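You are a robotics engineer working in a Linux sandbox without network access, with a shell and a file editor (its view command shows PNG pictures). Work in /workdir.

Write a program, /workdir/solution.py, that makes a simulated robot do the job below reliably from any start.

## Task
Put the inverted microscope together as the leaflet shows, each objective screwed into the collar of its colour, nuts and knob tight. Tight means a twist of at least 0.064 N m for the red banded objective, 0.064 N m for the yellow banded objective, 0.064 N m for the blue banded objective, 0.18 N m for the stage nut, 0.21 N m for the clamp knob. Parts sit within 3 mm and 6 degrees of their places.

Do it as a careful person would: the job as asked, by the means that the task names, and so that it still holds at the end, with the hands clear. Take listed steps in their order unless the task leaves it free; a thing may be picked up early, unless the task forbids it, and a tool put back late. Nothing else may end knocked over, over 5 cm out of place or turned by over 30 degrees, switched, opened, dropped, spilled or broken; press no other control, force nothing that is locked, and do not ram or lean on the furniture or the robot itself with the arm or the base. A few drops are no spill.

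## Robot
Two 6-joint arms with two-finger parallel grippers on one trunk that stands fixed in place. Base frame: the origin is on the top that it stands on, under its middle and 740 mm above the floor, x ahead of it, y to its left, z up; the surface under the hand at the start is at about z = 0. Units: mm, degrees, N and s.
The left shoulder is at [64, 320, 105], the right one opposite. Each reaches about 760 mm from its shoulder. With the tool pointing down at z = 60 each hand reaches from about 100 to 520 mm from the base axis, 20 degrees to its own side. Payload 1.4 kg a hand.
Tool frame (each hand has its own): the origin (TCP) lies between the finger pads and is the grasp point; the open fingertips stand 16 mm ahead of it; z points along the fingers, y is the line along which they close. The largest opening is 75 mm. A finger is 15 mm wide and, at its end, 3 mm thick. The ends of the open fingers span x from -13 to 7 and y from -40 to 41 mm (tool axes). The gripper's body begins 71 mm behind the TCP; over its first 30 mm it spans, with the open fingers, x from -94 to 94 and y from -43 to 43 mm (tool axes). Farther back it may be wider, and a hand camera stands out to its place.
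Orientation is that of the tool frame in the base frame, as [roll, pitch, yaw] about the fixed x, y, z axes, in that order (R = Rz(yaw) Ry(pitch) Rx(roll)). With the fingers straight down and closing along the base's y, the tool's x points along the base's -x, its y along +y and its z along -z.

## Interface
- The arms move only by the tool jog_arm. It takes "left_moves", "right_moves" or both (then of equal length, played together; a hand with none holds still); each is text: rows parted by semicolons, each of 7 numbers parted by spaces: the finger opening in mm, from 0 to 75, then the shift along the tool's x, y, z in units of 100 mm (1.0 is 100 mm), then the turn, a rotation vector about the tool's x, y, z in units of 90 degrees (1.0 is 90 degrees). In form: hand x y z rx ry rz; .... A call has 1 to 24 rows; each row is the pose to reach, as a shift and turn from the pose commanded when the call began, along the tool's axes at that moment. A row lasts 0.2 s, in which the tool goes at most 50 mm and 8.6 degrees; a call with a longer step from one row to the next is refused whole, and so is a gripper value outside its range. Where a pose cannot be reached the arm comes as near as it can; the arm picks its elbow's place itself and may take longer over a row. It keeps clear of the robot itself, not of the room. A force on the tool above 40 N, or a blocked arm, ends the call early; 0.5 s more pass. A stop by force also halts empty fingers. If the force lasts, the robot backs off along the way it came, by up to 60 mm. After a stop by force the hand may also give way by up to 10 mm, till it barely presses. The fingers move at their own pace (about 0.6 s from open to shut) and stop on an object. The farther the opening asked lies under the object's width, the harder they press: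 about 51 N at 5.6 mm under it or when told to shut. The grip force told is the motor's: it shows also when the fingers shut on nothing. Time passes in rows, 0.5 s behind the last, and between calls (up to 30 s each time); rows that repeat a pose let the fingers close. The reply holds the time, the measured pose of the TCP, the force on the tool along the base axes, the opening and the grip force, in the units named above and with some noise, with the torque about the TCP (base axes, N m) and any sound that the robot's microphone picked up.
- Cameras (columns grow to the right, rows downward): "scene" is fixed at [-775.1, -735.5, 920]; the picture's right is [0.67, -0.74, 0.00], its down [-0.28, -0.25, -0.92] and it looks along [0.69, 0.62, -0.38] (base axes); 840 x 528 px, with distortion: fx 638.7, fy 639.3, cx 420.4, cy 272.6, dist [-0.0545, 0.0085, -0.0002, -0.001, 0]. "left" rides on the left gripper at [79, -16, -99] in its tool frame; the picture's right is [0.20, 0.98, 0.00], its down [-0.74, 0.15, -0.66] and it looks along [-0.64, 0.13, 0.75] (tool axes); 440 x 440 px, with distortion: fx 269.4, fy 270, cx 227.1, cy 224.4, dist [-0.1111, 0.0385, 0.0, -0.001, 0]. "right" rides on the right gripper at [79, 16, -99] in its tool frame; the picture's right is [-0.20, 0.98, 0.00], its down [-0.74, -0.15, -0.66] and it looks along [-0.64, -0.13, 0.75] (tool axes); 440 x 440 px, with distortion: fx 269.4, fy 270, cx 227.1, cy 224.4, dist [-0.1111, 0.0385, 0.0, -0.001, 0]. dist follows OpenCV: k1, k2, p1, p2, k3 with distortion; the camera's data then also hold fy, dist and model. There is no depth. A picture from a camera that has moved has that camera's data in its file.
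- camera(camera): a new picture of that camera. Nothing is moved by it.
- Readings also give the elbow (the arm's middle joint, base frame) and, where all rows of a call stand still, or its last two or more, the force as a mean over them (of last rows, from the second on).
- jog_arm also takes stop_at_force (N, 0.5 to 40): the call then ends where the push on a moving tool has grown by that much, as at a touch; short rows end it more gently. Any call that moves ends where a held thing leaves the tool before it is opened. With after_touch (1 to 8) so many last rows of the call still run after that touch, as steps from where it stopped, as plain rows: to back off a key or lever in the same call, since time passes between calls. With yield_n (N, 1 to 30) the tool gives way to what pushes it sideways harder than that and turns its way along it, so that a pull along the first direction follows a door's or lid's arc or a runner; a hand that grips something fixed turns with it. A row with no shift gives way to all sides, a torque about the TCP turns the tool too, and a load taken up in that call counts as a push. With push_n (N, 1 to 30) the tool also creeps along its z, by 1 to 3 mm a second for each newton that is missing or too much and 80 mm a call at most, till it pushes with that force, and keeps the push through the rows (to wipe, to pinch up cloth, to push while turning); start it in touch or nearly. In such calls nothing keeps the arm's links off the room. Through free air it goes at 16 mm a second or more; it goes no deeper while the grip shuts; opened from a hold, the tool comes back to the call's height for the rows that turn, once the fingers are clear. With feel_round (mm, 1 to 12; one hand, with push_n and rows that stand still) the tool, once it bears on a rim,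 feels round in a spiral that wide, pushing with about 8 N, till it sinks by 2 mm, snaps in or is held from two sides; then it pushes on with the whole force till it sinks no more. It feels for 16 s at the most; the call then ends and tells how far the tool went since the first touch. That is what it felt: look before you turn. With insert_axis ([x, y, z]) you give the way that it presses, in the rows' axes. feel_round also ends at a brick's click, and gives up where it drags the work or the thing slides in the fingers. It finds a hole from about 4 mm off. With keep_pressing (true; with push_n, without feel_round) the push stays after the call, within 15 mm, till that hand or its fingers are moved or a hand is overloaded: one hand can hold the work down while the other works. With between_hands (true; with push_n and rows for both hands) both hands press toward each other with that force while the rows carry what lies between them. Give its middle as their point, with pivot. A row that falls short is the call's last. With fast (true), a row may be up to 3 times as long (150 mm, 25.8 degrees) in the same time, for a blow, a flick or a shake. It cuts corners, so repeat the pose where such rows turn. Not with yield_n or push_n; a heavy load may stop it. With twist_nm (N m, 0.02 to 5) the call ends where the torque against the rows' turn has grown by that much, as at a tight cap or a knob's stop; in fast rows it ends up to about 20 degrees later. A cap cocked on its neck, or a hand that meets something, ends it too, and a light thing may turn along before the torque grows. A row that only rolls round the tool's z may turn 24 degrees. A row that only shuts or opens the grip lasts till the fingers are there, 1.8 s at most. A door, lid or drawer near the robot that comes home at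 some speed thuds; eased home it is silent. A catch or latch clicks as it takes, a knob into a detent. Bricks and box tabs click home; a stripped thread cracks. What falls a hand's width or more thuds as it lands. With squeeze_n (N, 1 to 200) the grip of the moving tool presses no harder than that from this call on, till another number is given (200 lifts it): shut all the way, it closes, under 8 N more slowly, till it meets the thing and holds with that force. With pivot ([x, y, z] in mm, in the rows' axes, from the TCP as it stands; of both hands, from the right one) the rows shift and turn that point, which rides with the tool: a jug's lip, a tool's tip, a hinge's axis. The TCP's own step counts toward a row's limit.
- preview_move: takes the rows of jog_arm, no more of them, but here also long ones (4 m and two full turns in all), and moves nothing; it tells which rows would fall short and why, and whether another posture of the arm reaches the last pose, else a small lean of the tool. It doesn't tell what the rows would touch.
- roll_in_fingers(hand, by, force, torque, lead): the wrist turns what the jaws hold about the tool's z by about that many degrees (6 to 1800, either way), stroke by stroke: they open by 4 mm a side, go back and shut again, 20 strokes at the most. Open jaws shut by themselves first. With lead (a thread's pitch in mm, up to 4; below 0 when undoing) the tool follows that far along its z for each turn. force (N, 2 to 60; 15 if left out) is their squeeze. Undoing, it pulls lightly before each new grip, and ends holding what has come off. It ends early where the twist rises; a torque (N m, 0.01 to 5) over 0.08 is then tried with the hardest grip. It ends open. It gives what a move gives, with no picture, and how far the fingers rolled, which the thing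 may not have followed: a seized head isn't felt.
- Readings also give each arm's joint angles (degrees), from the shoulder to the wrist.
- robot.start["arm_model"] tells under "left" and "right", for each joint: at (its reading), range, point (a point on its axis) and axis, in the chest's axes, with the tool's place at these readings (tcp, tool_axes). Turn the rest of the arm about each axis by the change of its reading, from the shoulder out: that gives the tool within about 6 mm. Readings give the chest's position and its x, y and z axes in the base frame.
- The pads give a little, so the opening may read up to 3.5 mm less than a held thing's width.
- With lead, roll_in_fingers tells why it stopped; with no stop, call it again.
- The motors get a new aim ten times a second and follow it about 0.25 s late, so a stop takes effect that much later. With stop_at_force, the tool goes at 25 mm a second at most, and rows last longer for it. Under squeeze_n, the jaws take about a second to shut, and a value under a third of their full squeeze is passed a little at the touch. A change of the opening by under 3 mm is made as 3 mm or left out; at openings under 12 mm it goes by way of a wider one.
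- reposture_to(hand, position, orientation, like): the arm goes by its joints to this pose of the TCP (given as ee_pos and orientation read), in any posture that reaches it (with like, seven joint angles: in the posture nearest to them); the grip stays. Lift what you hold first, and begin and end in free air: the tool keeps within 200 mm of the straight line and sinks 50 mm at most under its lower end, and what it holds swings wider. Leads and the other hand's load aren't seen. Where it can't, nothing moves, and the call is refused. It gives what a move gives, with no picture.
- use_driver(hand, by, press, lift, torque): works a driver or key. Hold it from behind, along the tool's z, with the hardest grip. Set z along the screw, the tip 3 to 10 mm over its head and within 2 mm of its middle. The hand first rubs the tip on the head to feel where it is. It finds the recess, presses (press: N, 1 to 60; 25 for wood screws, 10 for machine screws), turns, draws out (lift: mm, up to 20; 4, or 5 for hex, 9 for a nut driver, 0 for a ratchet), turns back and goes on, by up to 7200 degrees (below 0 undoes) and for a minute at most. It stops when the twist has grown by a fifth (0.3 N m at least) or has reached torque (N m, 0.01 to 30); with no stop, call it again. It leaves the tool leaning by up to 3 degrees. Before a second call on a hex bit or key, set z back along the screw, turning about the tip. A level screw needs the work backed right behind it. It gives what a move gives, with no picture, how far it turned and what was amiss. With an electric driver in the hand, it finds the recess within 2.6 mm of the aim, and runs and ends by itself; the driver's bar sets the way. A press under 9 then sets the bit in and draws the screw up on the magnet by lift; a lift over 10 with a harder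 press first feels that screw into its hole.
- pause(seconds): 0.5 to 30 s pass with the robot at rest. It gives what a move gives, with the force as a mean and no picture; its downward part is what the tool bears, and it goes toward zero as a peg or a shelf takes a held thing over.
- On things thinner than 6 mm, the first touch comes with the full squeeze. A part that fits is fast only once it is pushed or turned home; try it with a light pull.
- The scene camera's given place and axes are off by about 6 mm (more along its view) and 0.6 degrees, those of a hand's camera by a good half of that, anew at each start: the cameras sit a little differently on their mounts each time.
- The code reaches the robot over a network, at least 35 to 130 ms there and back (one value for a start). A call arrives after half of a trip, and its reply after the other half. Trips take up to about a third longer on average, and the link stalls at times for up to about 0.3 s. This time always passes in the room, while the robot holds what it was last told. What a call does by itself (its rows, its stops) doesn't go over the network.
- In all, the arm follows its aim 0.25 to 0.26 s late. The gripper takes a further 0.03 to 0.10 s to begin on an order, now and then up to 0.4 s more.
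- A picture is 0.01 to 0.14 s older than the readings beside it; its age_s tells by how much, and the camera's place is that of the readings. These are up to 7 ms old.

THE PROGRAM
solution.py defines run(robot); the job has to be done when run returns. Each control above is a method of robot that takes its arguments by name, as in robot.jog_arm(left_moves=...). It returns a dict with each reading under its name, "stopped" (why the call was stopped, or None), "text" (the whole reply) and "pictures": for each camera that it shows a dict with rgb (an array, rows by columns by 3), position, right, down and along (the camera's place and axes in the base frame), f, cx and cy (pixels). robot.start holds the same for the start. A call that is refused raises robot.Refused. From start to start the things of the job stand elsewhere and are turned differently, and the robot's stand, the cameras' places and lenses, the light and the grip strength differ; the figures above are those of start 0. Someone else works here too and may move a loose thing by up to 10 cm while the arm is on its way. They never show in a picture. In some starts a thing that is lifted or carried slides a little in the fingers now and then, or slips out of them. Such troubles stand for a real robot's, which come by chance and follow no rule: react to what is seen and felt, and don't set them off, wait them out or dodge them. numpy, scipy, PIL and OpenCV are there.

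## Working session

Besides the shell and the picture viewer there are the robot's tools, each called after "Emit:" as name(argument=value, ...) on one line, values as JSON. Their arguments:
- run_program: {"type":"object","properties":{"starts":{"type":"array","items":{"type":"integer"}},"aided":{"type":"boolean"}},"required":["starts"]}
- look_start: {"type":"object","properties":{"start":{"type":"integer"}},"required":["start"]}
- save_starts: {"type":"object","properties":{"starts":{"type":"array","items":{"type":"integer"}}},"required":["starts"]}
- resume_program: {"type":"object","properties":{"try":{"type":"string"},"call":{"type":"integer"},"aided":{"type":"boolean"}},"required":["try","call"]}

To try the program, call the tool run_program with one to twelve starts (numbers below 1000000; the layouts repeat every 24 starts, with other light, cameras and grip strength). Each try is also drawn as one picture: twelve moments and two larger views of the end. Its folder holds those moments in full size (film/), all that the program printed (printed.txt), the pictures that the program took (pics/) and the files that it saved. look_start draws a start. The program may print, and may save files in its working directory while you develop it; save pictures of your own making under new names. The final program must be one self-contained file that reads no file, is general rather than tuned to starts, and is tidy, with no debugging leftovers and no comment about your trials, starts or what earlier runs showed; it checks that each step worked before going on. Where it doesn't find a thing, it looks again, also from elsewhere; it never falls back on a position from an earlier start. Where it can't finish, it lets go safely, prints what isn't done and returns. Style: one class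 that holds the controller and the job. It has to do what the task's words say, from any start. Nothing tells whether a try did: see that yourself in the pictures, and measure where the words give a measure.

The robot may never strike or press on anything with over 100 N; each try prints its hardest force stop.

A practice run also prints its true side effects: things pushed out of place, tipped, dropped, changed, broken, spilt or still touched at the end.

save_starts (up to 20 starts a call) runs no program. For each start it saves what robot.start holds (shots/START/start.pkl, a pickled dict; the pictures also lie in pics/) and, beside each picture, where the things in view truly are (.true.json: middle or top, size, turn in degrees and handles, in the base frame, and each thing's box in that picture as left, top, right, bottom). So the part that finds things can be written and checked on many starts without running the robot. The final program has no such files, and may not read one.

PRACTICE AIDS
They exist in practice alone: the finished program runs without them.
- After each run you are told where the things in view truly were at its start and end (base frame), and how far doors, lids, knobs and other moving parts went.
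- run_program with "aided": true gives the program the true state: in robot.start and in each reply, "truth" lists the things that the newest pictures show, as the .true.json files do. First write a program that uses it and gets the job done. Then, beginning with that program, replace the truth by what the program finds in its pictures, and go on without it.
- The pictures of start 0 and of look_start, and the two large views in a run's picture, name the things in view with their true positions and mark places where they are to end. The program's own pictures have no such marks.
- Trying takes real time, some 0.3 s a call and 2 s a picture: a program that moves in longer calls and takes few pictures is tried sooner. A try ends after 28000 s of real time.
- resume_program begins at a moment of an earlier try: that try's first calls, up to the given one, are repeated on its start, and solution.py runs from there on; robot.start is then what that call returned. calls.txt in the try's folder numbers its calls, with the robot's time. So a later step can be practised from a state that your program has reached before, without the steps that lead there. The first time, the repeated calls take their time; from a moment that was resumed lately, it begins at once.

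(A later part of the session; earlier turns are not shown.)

```bash
cd /workdir && W=170 dev/L | grep -v -e ' look ' -e travel -e settled -e '  back' -e TEXT
```

```text
[101 206s] plan red objective left cost 17.95 pitch 0 width 22.5 stroke 180 [[77. 2. 123. 56. -0. 2.] [6. 3. 109. 70. -1. -76.]]
[109 220s] gripped 21.1 22.5 [0.29 0.47 -0.07 -0.14 0.03 0.27] 51.0
[111 222s] in hand [0.42 0.13 -0.56 0.48 0.3 -0.01] 21.1 [-0.5 0.3 -2.3]
[119 234s] lined [0.92 0.28 6.41 0.06 0.02 -0.]
[123 238s] lined [0.89 -0.78 7.3 -0.2 0.12 0.]
[126 241s] lined [1.74 -0.21 8.31 -0.12 -0.1 -0.]
[126 241s] CK red objective lined up
[127 243s] pressed [1.01 0.04 2.27 -0.18 -0.19 0.] [-2.3 0.7 0.6]
[127 243s] CK red objective on thread
[128 249s] stroke 0 167.72 2.27 [0.25 -0.37 2.09] [2.3 -0.4 8.1] [-0.12 -0.02 0.01] 21.4
[129 253s] back [-0.65 -0.49 0.99] [2.2 -0.6 0.] [-0.01 0.01 -0.01] 32.3
[130 259s] stroke 1 167.63 1.92 [-0.34 -0.92 0.57] [2.4 0.3 2.] [-0.02 0.07 0.04] 21.4
[131 263s] back [-0.21 0.5 0.47] [2. 0.6 0.] [0.04 -0.01 -0.02] 32.3
[132 263s] seen [1.06 -0.8 1.66 -0.08 0.05 -0.]
[133 270s] stroke 2 167.67 1.66 [-0.77 -0.73 0.17] [3.5 -0.2 2.4] [-0.07 0.08 0.01] 21.1
[134 274s] back [-1.38 -0.42 1.01] [2.8 -1.2 -0.7] [0.01 0. -0.02] 32.3
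[135 280s] stroke 3 167.56 1.31 [-0.15 -1.01 0.17] [2.5 -0.3 1.9] [0.02 0.01 0.06] 21.4
[136 284s] back [-0.22 0.22 0.49] [3. -0.3 -0.2] [-0.02 0.02 -0.01] 32.3
[137 290s] stroke 4 167.56 0.96 [-0.39 -0.89 0.17] [4. -0.3 4.4] [-0.07 0.05 0.03] 21.1
[138 294s] back [-0.74 -0.24 0.] [-0.7 1. -2.6] [0.02 -0.04 -0.01] 32.3
[139 294s] seen [0.67 -0.84 0.53 0.33 0.19 0.]
[140 300s] stroke 5 167.58 0.53 [-0.71 -0.75 -0.42] [2.6 0.7 0.6] [-0.06 0.03 0.05] 21.4
[141 304s] back [-0.53 0.13 -0.71] [-0.4 -0.7 -0.5] [0.01 -0.03 -0.06] 32.3
[142 308s] stroke 6 81.02 0.18 [-0.81 -0.47 -0.74] [0.7 0.3 1.] [-0.03 -0.02 -0.01] 21.4
[143 310s] tighten 82.22 [0.01 -0.02 0.]
[144 312s] tighten 83.32 [-0.02 0.02 0.15]
[145 313s] tighten 85.32 [-0.01 0.03 0.16]
[146 315s] tighten 87.02 [-0.06 0.01 0.22]
[150 319s] CK red objective done [0.23 -0.88 0.74 0.26 -0.07 0.]
[150 319s] plan yellow objective left cost 26.53 pitch 14 width 22.5 stroke 120 [[67. 27. 89. 50. 2. -7.] [-10. 5. 105. 58. 3. -16.]]
[159 334s] gripped 21.1 22.5 [0.55 0.07 1.44 -0.16 0.02 -0.04] 51.2
[161 337s] in hand [-0.63 0. -1.33 -0. 0.16 -0.] 21.1 [0.3 -0.7 -2.8]
[169 350s] lined [-0.3 -1.42 7.6 -0.03 0.08 0.]
[174 355s] lined [-1.02 0.95 7.07 0.03 0.15 0.]
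[177 358s] lined [0.02 0.75 8.15 0.01 -0.06 0.]
[177 358s] CK yellow objective lined up
[178 359s] pressed [-1.86 -0.28 5.69 -0.04 0.31 -0.] [-3.7 0.9 -0.2]
[179 359s] CK yellow objective stuck [-5.14 -1.9 7.58 -0.98 1.44 -0.]
Traceback (most recent call last):
 File "solution.py", line 1411, in run
 else: A.assemble()
 ~~~~~~~~~~^^
 File "solution.py", line 1361, in assemble
 self.fit(step)
 ~~~~~~~~^^^^^^
 File "solution.py", line 1342, in fit
 raise RuntimeError('stop')
RuntimeError: stop
```

```bash
cd /workdir; ls; ls runs; wc -l src/*; cat src/a_head.py
```

```text
dev
pics
runs
shots
solution.py
src
start0
v
002_start1
003_start0
004_start0
005_start0
006_start0
007_start0
008_start0
009_start0
010_start0
011_start0
012_start0
013_start0
  532 src/a_head.py
  417 src/b_see.py
  220 src/c_move.py
  196 src/d_job.py
 1365 total
"""Puts the inverted microscope together as its leaflet shows.

The hand cameras are matched against models of the stand, the parts and the
fingers. One Kalman filter turns those matches into the poses of all things and
into the errors of both arms, so every picture also improves the calibration.
Lengths are in mm and angles in degrees; poses are 4 x 4 matrices.
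"""
from types import SimpleNamespace as Record

import cv2
import numpy as np
from scipy.sparse.csgraph import shortest_path
from scipy.spatial import cKDTree
from scipy.spatial.transform import Rotation

X, Y, Z = np.eye(3)


# ---------------------------------------------------------------- poses

def pose(place=(0, 0, 0), turn=(0, 0, 0)):
    """Pose from a position and a rotation vector; both may be stacks."""
    place, turn = np.broadcast_arrays(np.asarray(place, float), np.asarray(turn, float))
    out = np.zeros(place.shape[:-1] + (4, 4))
    out[..., :3, :3] = Rotation.from_rotvec(np.radians(turn).reshape(-1, 3)).as_matrix().reshape(place.shape + (3,))
    out[..., :3, 3] = place
    out[..., 3, 3] = 1
    return out


def spin(axis, angle):
    return pose(turn=np.multiply.outer(angle, axis))


def shift(axis, length):
    return pose(np.multiply.outer(length, axis))


def twist(six):
    return pose(six[..., :3], six[..., 3:])


def untwist(frame):
    turn = Rotation.from_matrix(frame[..., :3, :3].reshape(-1, 3, 3)).as_rotvec(degrees=True)
    return np.concatenate([frame[..., :3, 3], turn.reshape(frame.shape[:-2] + (3,))], -1)


def inverse(frame):
    return np.linalg.inv(frame)


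def carry(frame, points):
    """Points given in a frame, expressed in the frame's parent."""
    return np.asarray(points, float) @ np.swapaxes(frame[..., :3, :3], -1, -2) + frame[..., None, :3, 3]


def norm(vectors):
    return np.linalg.norm(vectors, axis=-1)


def unit(vectors):
    return vectors / np.maximum(norm(vectors), 1e-9)[..., None]


def screws(frame):
    """World motions (velocity at the origin, turn) for 1 mm or 1 degree along each axis of a frame."""
    axes = frame[:3, :3]
    return np.block([[axes, np.cross(frame[:3, 3], np.radians(axes).T).T], [0 * axes, np.radians(axes)]])


def grid(*ranges):
    return np.stack(np.meshgrid(*ranges, indexing='ij'), -1).reshape(-1, len(ranges))


# ---------------------------------------------------------------- models

# Colour of each material against the table's: log red/green, log blue/green and
# log brightness, then the spread of the hue and of the brightness.
COLOURS = np.array([
    [0., 0., -.05, .05, .35],
    [.02, -.01, -.05, .07, .55],
    [.06, -.08, 0., .045, .5],
    [.02, 0., -1.25, .12, .45],
    [.9, -.06, -.7, .4, .6],
    [.22, -1.1, -.1, .45, .6],
    [-.45, .5, -.5, .27, .6],
    [.27, -.85, -.45, .35, .6],
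    [-.65, -.48, -.7, .3, .7],
    [-.9, .02, -.55, .3, .5],
    [.48, .05, -.2, .22, .6]])
TABLE, STEEL, CREAM, BLACK, RED, YELLOW, BLUE, BRASS, GREEN, TEAL, PINK = range(len(COLOURS))
SOFT = 'no sharp edge'


def lathe(*profile, frame=np.eye(4), solid=True):
    """A turned body. The profile runs up its outside and down its inside: (radius, height, material onward)."""
    origin, (across, along, axis) = frame[:3, 3], frame[:3, :3].T
    cones = [[*origin, *axis, *a[:2], *b[:2], a[2]] for a, b in zip(profile, profile[1:])]
    arcs = [[*origin + axis * z, *across * r, *along * r] for r, z, *rest in profile if r and SOFT not in rest]
    radii, heights = np.array([point[:2] for point in profile]).T
    middle = frame @ shift(Z, (heights.max() + heights.min()) / 2)
    return dict(cones=cones, arcs=arcs, solids=[[*inverse(middle)[:3].flat, radii.max(), 0, np.ptp(heights) / 2]] * solid)


def corners(x0, x1, y, z):
    return np.array([(x0, -y, z), (x1, -y, z), (x1, y, z), (x0, y, z)], float)


def band(first, second, material, edges=''):
    """Four faces between two rings of corners, with edges on the first ring (a), the second (b) or between (c)."""
    a, b = np.roll(first, -1, 0), np.roll(second, -1, 0)
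    ends = dict(a=np.c_[first, a], b=np.c_[second, b], c=np.c_[first, second])
    return dict(quads=np.c_[first, a, b, second, [material] * 4], lines=[line for key in edges for line in ends[key]])


def block(x0, x1, y, z0, z1, material, edges='abc', hole=None, solid=True):
    """A box, with an upright rectangular hole (half length, half width) if one is given."""
    top, x = corners(x0, x1, y, z1), (x0 + x1) / 2
    dx, dy = hole or (0, 0)
    mouth = corners(x - dx, x + dx, dy, z1)
    pieces = [band(corners(x0, x1, y, z0), top, material, edges), band(top, mouth, material, 'b' * bool(hole))]
    if hole:
        pieces.append(band(mouth, corners(x - dx, x + dx, dy, z0), material))
    box = [*pose((-x, 0, -(z0 + z1) / 2))[:3].flat, (x1 - x0) / 2, y, (z1 - z0) / 2]
    return merged(*pieces, dict(solids=[box] * solid))


def merged(*pieces):
    widths = dict(cones=11, quads=13, arcs=9, lines=6, solids=15)
    return {key: np.array([row for piece in pieces for row in piece.get(key, ())], float).reshape(-1, width)
            for key, width in widths.items()}


def model(*pieces):
    """Faces (cones, quads), edges (arcs, lines), solids to keep clear of, and a ball round it all."""
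    body = Record(**merged(*pieces))
    ends = np.r_[body.cones[:, [0, 1, 2, 3, 4, 5, 6, 7]], body.cones[:, [0, 1, 2, 3, 4, 5, 8, 9]]]
    points = np.r_[ends[:, :3] + ends[:, 3:6] * ends[:, 7:], body.quads[:, :12].reshape(-1, 3)]
    reach = np.r_[ends[:, 6], np.zeros(4 * len(body.quads))]
    body.centre = (points.min(0) + points.max(0)) / 2
    body.radius = (norm(points - body.centre) + reach).max()
    return body


def edge_points(body, eye, density):
    """Points, tangents and curve numbers of a model's edges and outlines, about `density` to a radian of view."""
    walls = body.cones[body.cones[:, 9] > body.cones[:, 7]]
    origin, axis, (r0, z0, r1, z1) = walls[:, :3], walls[:, 3:6], walls[:, 6:10].T[..., None]
    height = ((eye - origin) * axis).sum(1, keepdims=True)
    toward = eye - origin - axis * height
    cos = np.clip((r0 + (r1 - r0) * (height - z0) / (z1 - z0)) / (norm(toward)[:, None] + 1e-6), -1, 1)
    lines = [body.lines]
    for side in (1, -1):
        out = unit(toward) * cos + side * np.cross(axis, unit(toward)) * np.sqrt(1 - cos ** 2)
        lines.append(np.c_[origin + axis * z0 + out * r0, origin + axis * z1 + out * r1][abs(cos[:, 0]) < .99])
    lines = np.vstack(lines)
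    curves = np.r_[body.arcs, np.c_[lines[:, :3], lines[:, 3:] - lines[:, :3], 0 * lines[:, :3]]]
    is_arc = np.arange(len(curves)) < len(body.arcs)
    length = norm(curves[:, 3:6]) * np.where(is_arc, 2 * np.pi, 1)
    counts = np.clip(np.round(length * density / norm(curves[:, :3] - eye)), 0, 70).astype(int)
    curve = np.repeat(np.arange(len(curves)), counts)
    t = ((np.arange(len(curve)) - (np.cumsum(counts) - counts)[curve] + .5) / counts[curve])[:, None]
    start, u, v = np.split(curves[curve], 3, axis=1)
    cos, sin, is_arc = np.cos(2 * np.pi * t), np.sin(2 * np.pi * t), is_arc[curve, None]
    return start + np.where(is_arc, u * cos + v * sin, u * t), unit(np.where(is_arc, v * cos - u * sin, u)), curve


def hits(body, eye, rays):
    """Distance to the first face of a model along each ray, and that face's material."""
    with np.errstate(all='ignore'):
        axis, offset, (r0, z0, r1, z1) = body.cones[:, 3:6], eye - body.cones[:, :3], body.cones[:, 6:10].T
        height, climb = (offset * axis).sum(1), rays @ axis.T
        ee, ed, dd = (offset ** 2).sum(1) - height ** 2, rays @ offset.T - climb * height, 1 - climb ** 2
        slope = (r1 - r0) / (z1 - z0)
        radius = r0 + slope * (height - z0)
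        a, b = dd - (slope * climb) ** 2, ed - radius * slope * climb
        root = np.sqrt(b * b - a * (ee - radius ** 2) - .05 * abs(a))
        flat = (z0 - height) / climb
        r = np.sqrt(ee + 2 * flat * ed + flat ** 2 * dd)
        cones = np.where((z0 == z1) & ((r - r0) * (r - r1) <= 0) & (flat > 0), flat, np.inf)
        for t in ((-b - root) / a, (root - b) / a):
            z = height + t * climb
            cones = np.where(((z - z0) * (z - z1) <= 0) & (t > 0) & (t < cones), t, cones)
        quad = body.quads[:, :12].reshape(-1, 4, 3) - eye
        normal = np.cross(quad[:, 2] - quad[:, 0], quad[:, 3] - quad[:, 1])
        t = (quad[:, 0] * normal).sum(1) / (rays @ normal.T)
        side = [rays @ np.cross(quad[:, i - 1], quad[:, i]).T for i in range(4)]
        within = (np.minimum.reduce(side) >= -1e-6) | (np.maximum.reduce(side) <= 1e-6)
        depths = np.c_[cones, np.where(within & (t > 0), t, np.inf)]
    return depths.min(1), np.r_[body.cones[:, 10], body.quads[:, 12]].astype(int)[depths.argmin(1)]


TUBES = [pose((-138.9, y, 121.5), -25 * Y) for y in (32, -32)]
STUDS = [(-67.5, 62), (67.5, -62)]
COLLARS = {RED: spin(Z, 180) @ shift(X, 28), YELLOW: spin(Z, 60) @ shift(X, 28), BLUE: spin(Z, -60) @ shift(X, 28)}


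def stand_model():
    """The stand, seen from the middle of its four posts; x points from the eyepiece tubes to the pillar's socket."""
    pieces = [block(-155.1, 140.7, 75, 0, 44, CREAM, ''), block(-149.1, 134.7, 69, 44, 50, CREAM, ''),
              lathe((19.85, 50, STEEL, SOFT), (19.85, 52.2, STEEL), (0, 52.2), frame=shift(X, 28)),
              block(22, 34, 4, 52, 62.3, STEEL), block(90.8, 134.4, 25.8, 50, 99.8, CREAM, hole=(13.15, 16.16)),
              block(-150, -97, 59.6, 50, 77, CREAM, ''), block(-106, -97, 59.6, 77, 106, CREAM, ''),
              band(corners(-150, -97, 59.6, 77), corners(-98, -97, 59.6, 107), CREAM)]
    for side, x, tube in zip((1, -1), (-149.1, 134.7), TUBES):
        rounding = dict(solid=False)
        pieces += [
            lathe((6, -147, CREAM, SOFT), (6, 132, SOFT), frame=pose((0, 69 * side, 44), 90 * Y), **rounding),
            lathe((6, -67, CREAM, SOFT), (6, 67, SOFT), frame=pose((x, 0, 44), 90 * X), **rounding),
            lathe((14.86, -31.7, BLACK), (14.86, 0, BLACK), (11.7, 0, BLACK), (11.7, -25, BLACK, SOFT), (0, -25), frame=tube),
            lathe((18.9, 75, BLACK), (18.9, 87.2, BLACK), (0, 87.2), frame=pose((-67.6, 0, 28), -90 * side * X)),
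            dict(lines=[(-140, 75.2 * side, z, 125, 75.2 * side, z) for z in (8, 10.9)])]
    pieces += [lathe((6.95, 50, STEEL), (6.95, 110, STEEL), (0, 110), frame=pose((x, y, 0)))
               for x in (67.5, -67.5) for y in (62, -62)]
    pieces += [lathe((3, 110, STEEL, SOFT), (3, 131.3, STEEL, SOFT), (0, 132), frame=pose((x, y, 0))) for x, y in STUDS]
    return model(*pieces)


def finger_model(side):
    """One finger in the tool's axes, with its pad at y = 0."""
    def ring(z, far, thick):
        return np.array([(6.6, 0, z), (6.6, side * thick, z), (far, side * thick, z), (far, side * (8 - z) / 18, z)])

    rings = [ring(15.5, -3.5, 2.3), ring(-12.5, -28.7, 7.1), ring(-56, -68.3, 25.3), ring(-64, -75, 25.3)]
    lines = np.array([(6.6, 2.92, 12, 6.6, 6.68, -9), (6.9, 8.37, -16, 6.6, 23.71, -52),
                      (-10.05, -.29, 8, -58.22, 2.77, -45)])
    return model(*[band(a, b, BLACK) for a, b in zip(rings, rings[1:])], dict(lines=lines * ([1, side, 1] * 2)))


def objective_model(height, colour):
    return model(lathe((8.2, 0, BRASS), (8.2, 5, STEEL, SOFT), (11.3, 5, STEEL), (11.2, height - 14, colour),
                       (11.2, height - 8, STEEL), (11.2, height - 7.2, STEEL, SOFT), (4.9, height, STEEL),
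                       (2.7, height, BLACK), (0, height)))


def nut_model(radius, height, material):
    return model(lathe((radius, 0, material), (radius, height, material), (3, height, BLACK), (0, height)))


def leaflet_model():
    """The board on its easel, with the dark patch of its last drawing. It leans back along x."""
    board = shift(Z, 4.4) @ spin(Y, -60)
    sheet, patch = carry(board, corners(0, 302, 210.3, 0)), carry(board @ shift(Y, -146.5), corners(20, 72.2, 27.3, .9))
    return model(dict(quads=[[*sheet.flat, CREAM], [*patch.flat, BLACK]],
                      lines=np.r_[np.c_[sheet, np.roll(sheet, 1, 0)], np.c_[patch, np.roll(patch, 1, 0)]],
                      solids=[[*inverse(board @ pose((151, 0, -20)))[:3].flat, 158, 218, 25],
                              [*pose((-110, 0, -20))[:3].flat, 90, 210, 20]]))


FINGERS = [finger_model(1), finger_model(-1)]
PALM = model(block(-94, 8, 70, -110, -62, BLACK, ''), band(corners(-94, 8, 70, -62), corners(-94, 8, 0, -62), BLACK))
MODELS = {
    'stand': stand_model(),
    'leaflet': leaflet_model(),
    'nosepiece': model(
        lathe((42.75, 0, STEEL), (42.75, 6.1, STEEL), (0, 6.1)),
        lathe((10.6, 6.1, BLACK), (10.6, 25, BLACK), (0, 25)),
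        *[lathe((14.2, 6.1, colour), (14.2, 12.75, colour), (9.24, 12.75, colour), (9.24, 6.1), frame=frame)
          for colour, frame in COLLARS.items()]),
    'red objective': objective_model(33, RED),
    'yellow objective': objective_model(39, YELLOW),
    'blue objective': objective_model(45, BLUE),
    'stage plate': model(
        band(corners(-80, 80, 75, 0), corners(-80, 80, 75, 10), BLACK, 'abc'),
        band(corners(-80, 80, 75, 10), corners(-30, 30, 30, 10), BLACK),
        lathe((45, 10, BLACK, SOFT), (22, 10, BLACK), (22, 0), solid=False),
        *[lathe((3.6, 10, BLACK), (3.6, 0, SOFT), frame=pose((x, y, 0)), solid=False) for x, y in STUDS],
        dict(solids=block(-80, 80, 75, 0, 10, BLACK)['solids'])),
    'stage nut': nut_model(13, 14, BRASS),
    'dish ring': model(lathe((21.6, 0, STEEL), (21.6, 7, STEEL, SOFT), (29, 7, STEEL), (29, 17, STEEL), (18.8, 17, STEEL),
                             (18, 12, STEEL, SOFT), (13.85, 12, STEEL), (13.85, 0))),
    'culture dish': model(lathe((17.4, 1.2, PINK), (17.4, 6.1, PINK), (0, 6.1)),
                          dict(solids=lathe((17.5, 0, PINK), (17.5, 13))['solids'])),
    'lamp pillar': model(block(-13, 13, 16, 0, 146, CREAM), block(-8.15, 8.15, 11.05, 146, 165.3, STEEL),
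                         lathe((3, 165.3, STEEL, SOFT), (3, 180.3, STEEL, SOFT), (0, 181))),
    'lamp arm': model(lathe((26, 0, CREAM), (26, 16.3, CREAM), (15.7, 16.3, CREAM), (15.7, 0)),
                      block(23.4, 94.6, 11.3, 1, 15.7, CREAM, 'ab'),
                      block(94.6, 130.3, 19.7, 0, 22, CREAM, hole=(8.2, 11.2))),
    'clamp knob': nut_model(15.85, 15, BLACK),
    'condenser': model(lathe((11.7, 0, BLACK), (14.75, 3.8, BLACK, SOFT), (14.75, 7.4, STEEL), (14.75, 10.75, BLACK),
                             (14.75, 36.2, BLACK, SOFT), (19.85, 36.2, BLACK), (19.85, 48, BLACK), (16.3, 48, BLACK),
                             (16.3, 42.3, BLACK, SOFT), (10.75, 42.3, STEEL), (0, 42.3))),
    'light filter': model(lathe((15.8, 0, GREEN), (15.8, 14, GREEN), (12.9, 14, GREEN), (0, 14))),
    'lamp housing': model(lathe((24.75, 0, TEAL), (24.75, 43.8, TEAL), (18.9, 50, TEAL), (0, 50))),
    'eyepiece': model(lathe((11.3, 0, STEEL), (11.3, 22, BLACK, SOFT), (14.85, 22, BLACK), (14.85, 31, STEEL),
                            (14.85, 33, BLACK), (14.85, 43.8, BLACK), (11.85, 43.8, BLACK, SOFT), (11.85, 54, BLACK),
                            (7.8, 54, STEEL), (0, 54))),
    'eyecup': model(lathe((16.25, 0, BLACK), (16.25, 12, BLACK, SOFT), (19, 14.65, BLACK), (19, 20, BLACK),
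                          (14, 20, BLACK), (13.4, 12, BLACK, SOFT), (13.4, 0))),
}


# ---------------------------------------------------------------- the arms

# Each joint's place in the frame before it, and its axis: heading, shoulder,
# elbow, wrist pitch, wrist side, roll.
JOINTS = [((0, 0, 0), Z), ((20, 0, 105), Y), ((0, 0, 264), Y), ((-60, 0, 245), Y), ((0, 0, 74), -X), ((0, 0, 0), Z)]
TOOL = pose((44, 0, 165.9))
LIMITS = np.array([(-140, 140), (-86, 116), (5, 172), (-86, 86), (-85, 85), (-115, 115)])
MIDDLE = np.array([0, 20, 90, 60, 0, 0])

# An arm's errors, as slices of its share of the filter's state: a small shift
# and turn ahead of each joint and of the tool, each joint's gain, bend and
# sag, the camera's mount, and the drift that none of these explain.
LINKS, GAIN, BEND, SAG, MOUNT, DRIFT = (slice(*ends) for ends in ((0, 42), (42, 48), (48, 54), (54, 60), (60, 66), (66, 72)))
ARM_SPREAD = np.r_[
    (2, 2, 3, 1, 1, 2), (.5, .5, .5, .15, 2, .15), (.5, .5, .5, .15, 2, .15), (.5, .5, .5, .15, 2, .15),
    (.5, .5, .5, 2, .15, .15), (.5, .5, .5, .15, .15, 2), (.5, .5, .5, .15, .15, .15),
    [1.] * 6, [.3] * 6, (0, .3, .3, .3, 0, 0), (3, 3, 4, .25, .25, .25), (.4, .4, .4, .13, .13, .13)]


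def chain(base, joints, errors=np.zeros(len(ARM_SPREAD))):
    """Frames of the six joints and of the tool. Joints or errors may be stacks."""
    offset = (joints - MIDDLE) / 100
    lean = np.sin(np.radians(np.cumsum(joints * [0, 1, 1, 1, 0, 0], -1)))
    load = np.cumsum(lean[..., ::-1] * [0, 0, .3, .5, .5, 0], -1)[..., ::-1]
    joints = joints + errors[..., GAIN] * offset + errors[..., BEND] * offset ** 2 + errors[..., SAG] * load
    slips = twist(errors[..., LINKS].reshape(errors.shape[:-1] + (7, 6)))
    frames = [base]
    for i, (place, axis) in enumerate(JOINTS):
        frames.append(frames[-1] @ pose(place) @ slips[..., i, :, :] @ spin(axis, joints[..., i]))
    return frames[1:] + [frames[-1] @ TOOL @ slips[..., 6, :, :] @ twist(errors[..., DRIFT])]


def solve(base, tool):
    """Joint angles for tool poses, and how many degrees they have to spare (below zero: out of reach)."""
    wrist = inverse(base) @ tool @ inverse(TOOL)
    place = wrist[..., :3, 3]
    heading = np.degrees(np.arctan2(place[..., 1], place[..., 0]))
    axes = spin(Z, -heading) @ wrist
    pitch = np.arctan2(axes[..., 0, 2], axes[..., 2, 2]) % (2 * np.pi)
    side = np.degrees(np.arcsin(np.clip(axes[..., 1, 2], -1, 1)))
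    roll = np.degrees(np.arctan2(-axes[..., 0, 1] * np.cos(pitch) + axes[..., 2, 1] * np.sin(pitch),
                                 axes[..., 0, 0] * np.cos(pitch) - axes[..., 2, 0] * np.sin(pitch)))
    out, up = axes[..., 0, 3] - 20 - 74 * np.sin(pitch), axes[..., 2, 3] - 105 - 74 * np.cos(pitch)
    upper, fore = 264, np.hypot(60, 245)
    bend = np.arccos(np.clip((out ** 2 + up ** 2 - upper ** 2 - fore ** 2) / (2 * upper * fore), -1, 1))
    shoulder = np.degrees(np.arctan2(out, up) - np.arctan2(fore * np.sin(bend), upper + fore * np.cos(bend)))
    elbow = np.degrees(bend + np.arctan2(60, 245))
    joints = np.stack([heading, shoulder, elbow, np.degrees(pitch) - shoulder - elbow, side, roll], -1)
    spare = np.minimum(joints - LIMITS[:, 0], LIMITS[:, 1] - joints).min(-1)
    return joints, np.minimum(spare, np.degrees(bend) - 15)


def finger_balls():
    """Balls (x, y, z, radius) that fill the finger on the +y side, with its pad at y = 0."""
    balls = []
    for z in (14.3, 11, 7, 2.5, -3, -9, -16, -25, -36, -52):
        radius = np.interp(-z, (-15.5, 12.5, 56), (2.3, 7.1, 25.3)) / 2
        far = -3.5 + .9 * (z - 15.5) + radius
        balls += [(x, radius, z, radius) for x in np.linspace(6.6 - radius, far, 2 + int((6.6 - far) / (3.5 + 1.5 * radius)))]
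    return np.array(balls)


FINGER_BALLS = finger_balls()
PALM_BALLS = np.array([(x, y, -84, 21) for x in (-74, -44, -12) for y in (-26, 0, 26)]
                      + [(-44, 0, -120, 38), (-44, 0, -160, 38), (10, 0, -112, 22), (44, 0, -112, 22), (76, 0, -108, 20)])
# Balls of the links: the joint whose frame carries each, its place there and its radius.
LINK_BALLS = np.array([(0, 0, 0, 25, 50), (0, 0, 0, 65, 45)] + [(1, 0, 0, z, 42) for z in range(0, 265, 44)]
                      + [(2, -60, 0, z, 40) for z in range(20, 246, 45)] + [(3, 0, 0, 37, 40), (3, 0, 0, 74, 40)], float)
TRUNK = np.array([(0, 0, z, 55) for z in range(0, 500, 40)], float)


def hand_balls(gap, camera):
    finger = FINGER_BALLS + [0, gap / 2, 0, 0]
    return np.r_[finger, finger * [1, -1, 1, 1], PALM_BALLS, [[*camera[:3, 3], 20]]]


def cover(body, frame):
    """Small balls along the edges of a model at a pose."""
    points = edge_points(body, np.array([300., 200, 300]), 60)[0]
    return np.pad(carry(frame, points[::len(points) // 60 + 1]), ((0, 0), (0, 1)), constant_values=1)


def link_balls(frames):
    return np.concatenate([carry(frames[joint], LINK_BALLS[LINK_BALLS[:, 0] == joint, 1:4]) for joint in range(4)], -2)


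def between(points, radii, balls):
    """Least room between stacks of balls and other balls."""
    squares = ((points ** 2).sum(-1)[..., None] + (balls[..., None, :, :3] ** 2).sum(-1)
               - 2 * points @ np.swapaxes(balls[..., :3], -1, -2))
    return (np.sqrt(abs(squares)) - radii[:, None] - balls[..., None, :, 3]).min((-1, -2))


# ---------------------------------------------------------------- pictures

def project(view, points):
    """Pixels of points given in the camera's frame."""
    depth = np.maximum(points[..., 2], 1)
    x, y = points[..., 0] / depth, points[..., 1] / depth
    r = np.minimum(x * x + y * y, 2.5)
    k1, k2, p1, p2 = view.distortion[:4].tolist()
    (fx, _, cx), (_, fy, cy) = view.lens[:2].tolist()
    scale = 1 + (k1 + k2 * r) * r + 2 * (p1 * y + p2 * x)
    return np.stack([(x * scale + p2 * r) * fx + cx, (y * scale + p1 * r) * fy + cy], -1)


def rays_of(view, pixels):
    flat = cv2.undistortPoints(np.asarray(pixels, float).reshape(-1, 1, 2), view.lens, view.distortion)[:, 0]
    return unit(np.c_[flat, np.ones(len(flat))])


def in_picture(view, pixels):
    return ((pixels > 4) & (pixels < np.array(view.image.shape[1::-1]) - 5)).all(-1)


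def sample(image, pixels):
    pixels = pixels.astype(np.float32)
    return cv2.remap(image, pixels[..., 0], pixels[..., 1], cv2.INTER_CUBIC, borderMode=cv2.BORDER_REPLICATE)


def cast(scene, rays):
    """Depth, material and owner of what each ray from the camera meets. The scene lists (model, pose in the camera)."""
    depth, material, owner = np.full(len(rays), np.inf), np.full(len(rays), TABLE), np.full(len(rays), -1)
    for index, (body, frame) in enumerate(scene):
        centre = carry(frame, [body.centre])[0]
        spare = centre @ centre - body.radius ** 2
        near = np.flatnonzero(rays @ centre > (np.sqrt(spare) if spare > 0 else -np.inf))
        if len(near):
            distance, found = hits(body, inverse(frame)[:3, 3], rays[near] @ frame[:3, :3])
            first = distance < depth[near]
            depth[near[first]], material[near[first]], owner[near[first]] = distance[first], found[first], index
    return depth, material, owner


def subset(record, keep):
    return Record(**{key: value[keep] for key, value in vars(record).items()})


def trace(view, scene, subjects, spacing=4., aside=2., framed=True):
    """The edge points of some of a scene's things that the camera should see, with the materials on both sides."""
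    focal, parts = view.lens[0, 0], []
    for index in subjects:
        body, frame = scene[index]
        local, tangent, curve = edge_points(body, inverse(frame)[:3, 3], focal / spacing)
        parts.append((local, carry(frame, local), tangent @ frame[:3, :3].T, curve + 1000 * index))
    local, point, tangent, curve = map(np.concatenate, zip(*parts))
    pixel, distance = project(view, point), norm(point)
    along = project(view, point + .1 * tangent) - pixel
    edges = Record(local=local, point=point, pixel=pixel, normal=unit(along)[:, ::-1] * [1, -1], curve=curve, owner=curve // 1000)
    edges = subset(edges, (point[:, 2] > 20) & (norm(along) * distance > .025 * focal) & (in_picture(view, pixel) | (not framed)))
    edges = subset(edges, cast(scene, unit(edges.point))[0] > norm(edges.point) - .8)
    step = np.c_[edges.normal, 0 * edges.curve] * edges.point[:, 2:] * aside / focal
    depth, material, owner = (x.reshape(2, -1).T for x in cast(scene, unit(np.r_[edges.point - step, edges.point + step])))
    edges.sides = material
    covered = (owner != edges.owner[:, None]) & (depth < norm(edges.point)[:, None] - 5)
    return subset(edges, ~covered.any(1))


def colour_steps(edges):
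    """The change of log colour to expect across each edge."""
    red, blue, light = COLOURS[:, :3].T
    colours = np.c_[red, 0 * red, blue] + (light - (red + blue) / 3)[:, None]
    return colours[edges.sides[:, 1]] - colours[edges.sides[:, 0]]


def elbow_room(edges):
    """Pixels from each edge point to the next parallel edge that could be taken for it, backward and forward."""
    a, b = cKDTree(edges.pixel).query_pairs(9, output_type='ndarray').T
    a, b = np.r_[a, b], np.r_[b, a]
    strong, apart, normal = norm(colour_steps(edges)) > .5, edges.pixel[b] - edges.pixel[a], edges.normal[a]
    across = (apart * normal).sum(1)
    rival = ((edges.curve[a] != edges.curve[b]) & (abs((normal * edges.normal[b]).sum(1)) > .9)
             & (norm(apart) ** 2 - across ** 2 < 6) & ~strong[a])
    room = np.full((len(strong), 2), 99.)
    np.minimum.at(room, (a[rival], (across[rival] > 0).astype(int)), abs(across[rival]))
    return room


def measure(view, edges, pixel, reach, room=None):
    """Offset along the normal to the likeliest edge in the picture, and a weight from 0 (none) to 1 (clear)."""
    steps = np.arange(-reach - 1, reach + 1.01, .5)
    line = pixel[:, None] + edges.normal[:, None] * steps[:, None]
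    profile = sum(sample(view.image, line + edges.normal[:, None, ::-1] * [k, -k]) for k in (-1.2, 0, 1.2)) / 3
    slope, expected = profile[:, 2:] - profile[:, :-2], colour_steps(edges)
    signed = (slope * unit(expected)[:, None]).sum(2)
    strength = np.where(norm(expected)[:, None] > .5, np.maximum(signed, 0), norm(slope)) / np.sqrt(3) / view.grain
    before, here, after, steps = strength[:, :-2], strength[:, 1:-1], strength[:, 2:], steps[2:-2]
    peak = (here >= before) & (here > after) & (here > 1) & in_picture(view, line[:, 2:-2])
    if room is not None:
        peak &= (steps > -room[:, :1] / 2) & (steps < room[:, 1:] / 2)
    merit = peak * np.sqrt(np.minimum(here, 12)) * np.exp(-.5 * (steps / (.6 * reach)) ** 2)
    best = np.arange(len(pixel)), merit.argmax(1)
    fine = .25 * (before - after)[best] / np.minimum((before + after - 2 * here)[best], -1e-6)
    return np.where(merit[best] > 0, steps[best[1]] + fine, reach), np.minimum(here[best] / 5, 1) * (merit[best] > 0)


def hues(image):
    """Log red/green, log blue/green and log brightness of each pixel."""
    logs = np.log(cv2.GaussianBlur(image, (0, 0), .7) + 8)
    return np.dstack([logs[..., 0] - logs[..., 1], logs[..., 2] - logs[..., 1], np.log(np.exp(logs).mean(2))])


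def likeness(view, slack):
    """Maps of how well each pixel, or one within `slack`, shows each material and each of eight edge directions."""
    if slack not in view.maps:
        tone = hues(view.image) - view.table
        maps = [1 / (1 + (((tone[..., :2] - colour[:2]) ** 2).sum(2) / colour[3] ** 2
                          + ((tone[..., 2] - colour[2]) / colour[4]) ** 2) ** 2 / 6) for colour in COLOURS.astype(np.float32)]
        smooth = cv2.GaussianBlur(view.image, (0, 0), .6)
        across, down = (cv2.Sobel(smooth, cv2.CV_32F, *order, scale=1 / 8) for order in ((1, 0), (0, 1)))
        pixels = np.dstack(np.meshgrid(*map(np.arange, view.image.shape[1::-1])))
        for angle in np.arange(8) * np.pi / 8:
            cos, sin = float(np.cos(angle)), float(np.sin(angle))
            steep = norm(across * cos + down * sin)
            crest = np.all([steep >= sample(steep, pixels + [k * cos, k * sin]) for k in (1, -1)], 0)
            clear = (steep - 1.3 * norm(down * cos - across * sin)) / view.grain
            maps.append(crest * np.clip(clear / 1.5 - .2, 0, 1))
        disc = cv2.getStructuringElement(cv2.MORPH_ELLIPSE, (2 * slack + 1,) * 2)
        maps[len(COLOURS):] = [cv2.dilate(m, disc) for m in maps[len(COLOURS):]]
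        view.maps[slack] = np.array([cv2.GaussianBlur(m, (0, 0), .5 * slack) for m in maps], np.float32)
    return view.maps[slack]


def rate(view, edges, frames, slack):
    """How well traced edges agree with the picture at each of many poses in the camera, from 0 to 1."""
    maps = likeness(view, slack)
    pixel = project(view, carry(frames, edges.local).astype(np.float32))
    shown = in_picture(view, pixel)

    def read(layer, where):
        u, v = np.clip(where + .5, 0, np.array(maps.shape[:0:-1]) - 1).astype(int).transpose(2, 0, 1)
        return maps[layer, v, u], view.open[v, u]

    direction = np.round(np.arctan2(edges.normal[:, 1], edges.normal[:, 0]) * 8 / np.pi).astype(int) % 8
    edge, free = read(direction + len(COLOURS), pixel)
    colour = [read(edges.sides[:, i], pixel + k * (slack + 1) * edges.normal)[0] for i, k in enumerate((-1, 1))]
    weight = np.where(edges.sides[:, 0] == edges.sides[:, 1], .4, 1)
    seen = weight * shown * free
    agreement = (.15 + .85 * edge) * (.1 + .9 * colour[0]) ** .5 * (.1 + .9 * colour[1]) ** .5
    return (agreement * seen).sum(1) / (.75 * seen.sum(1) + .25 * weight.sum() + 2)
```

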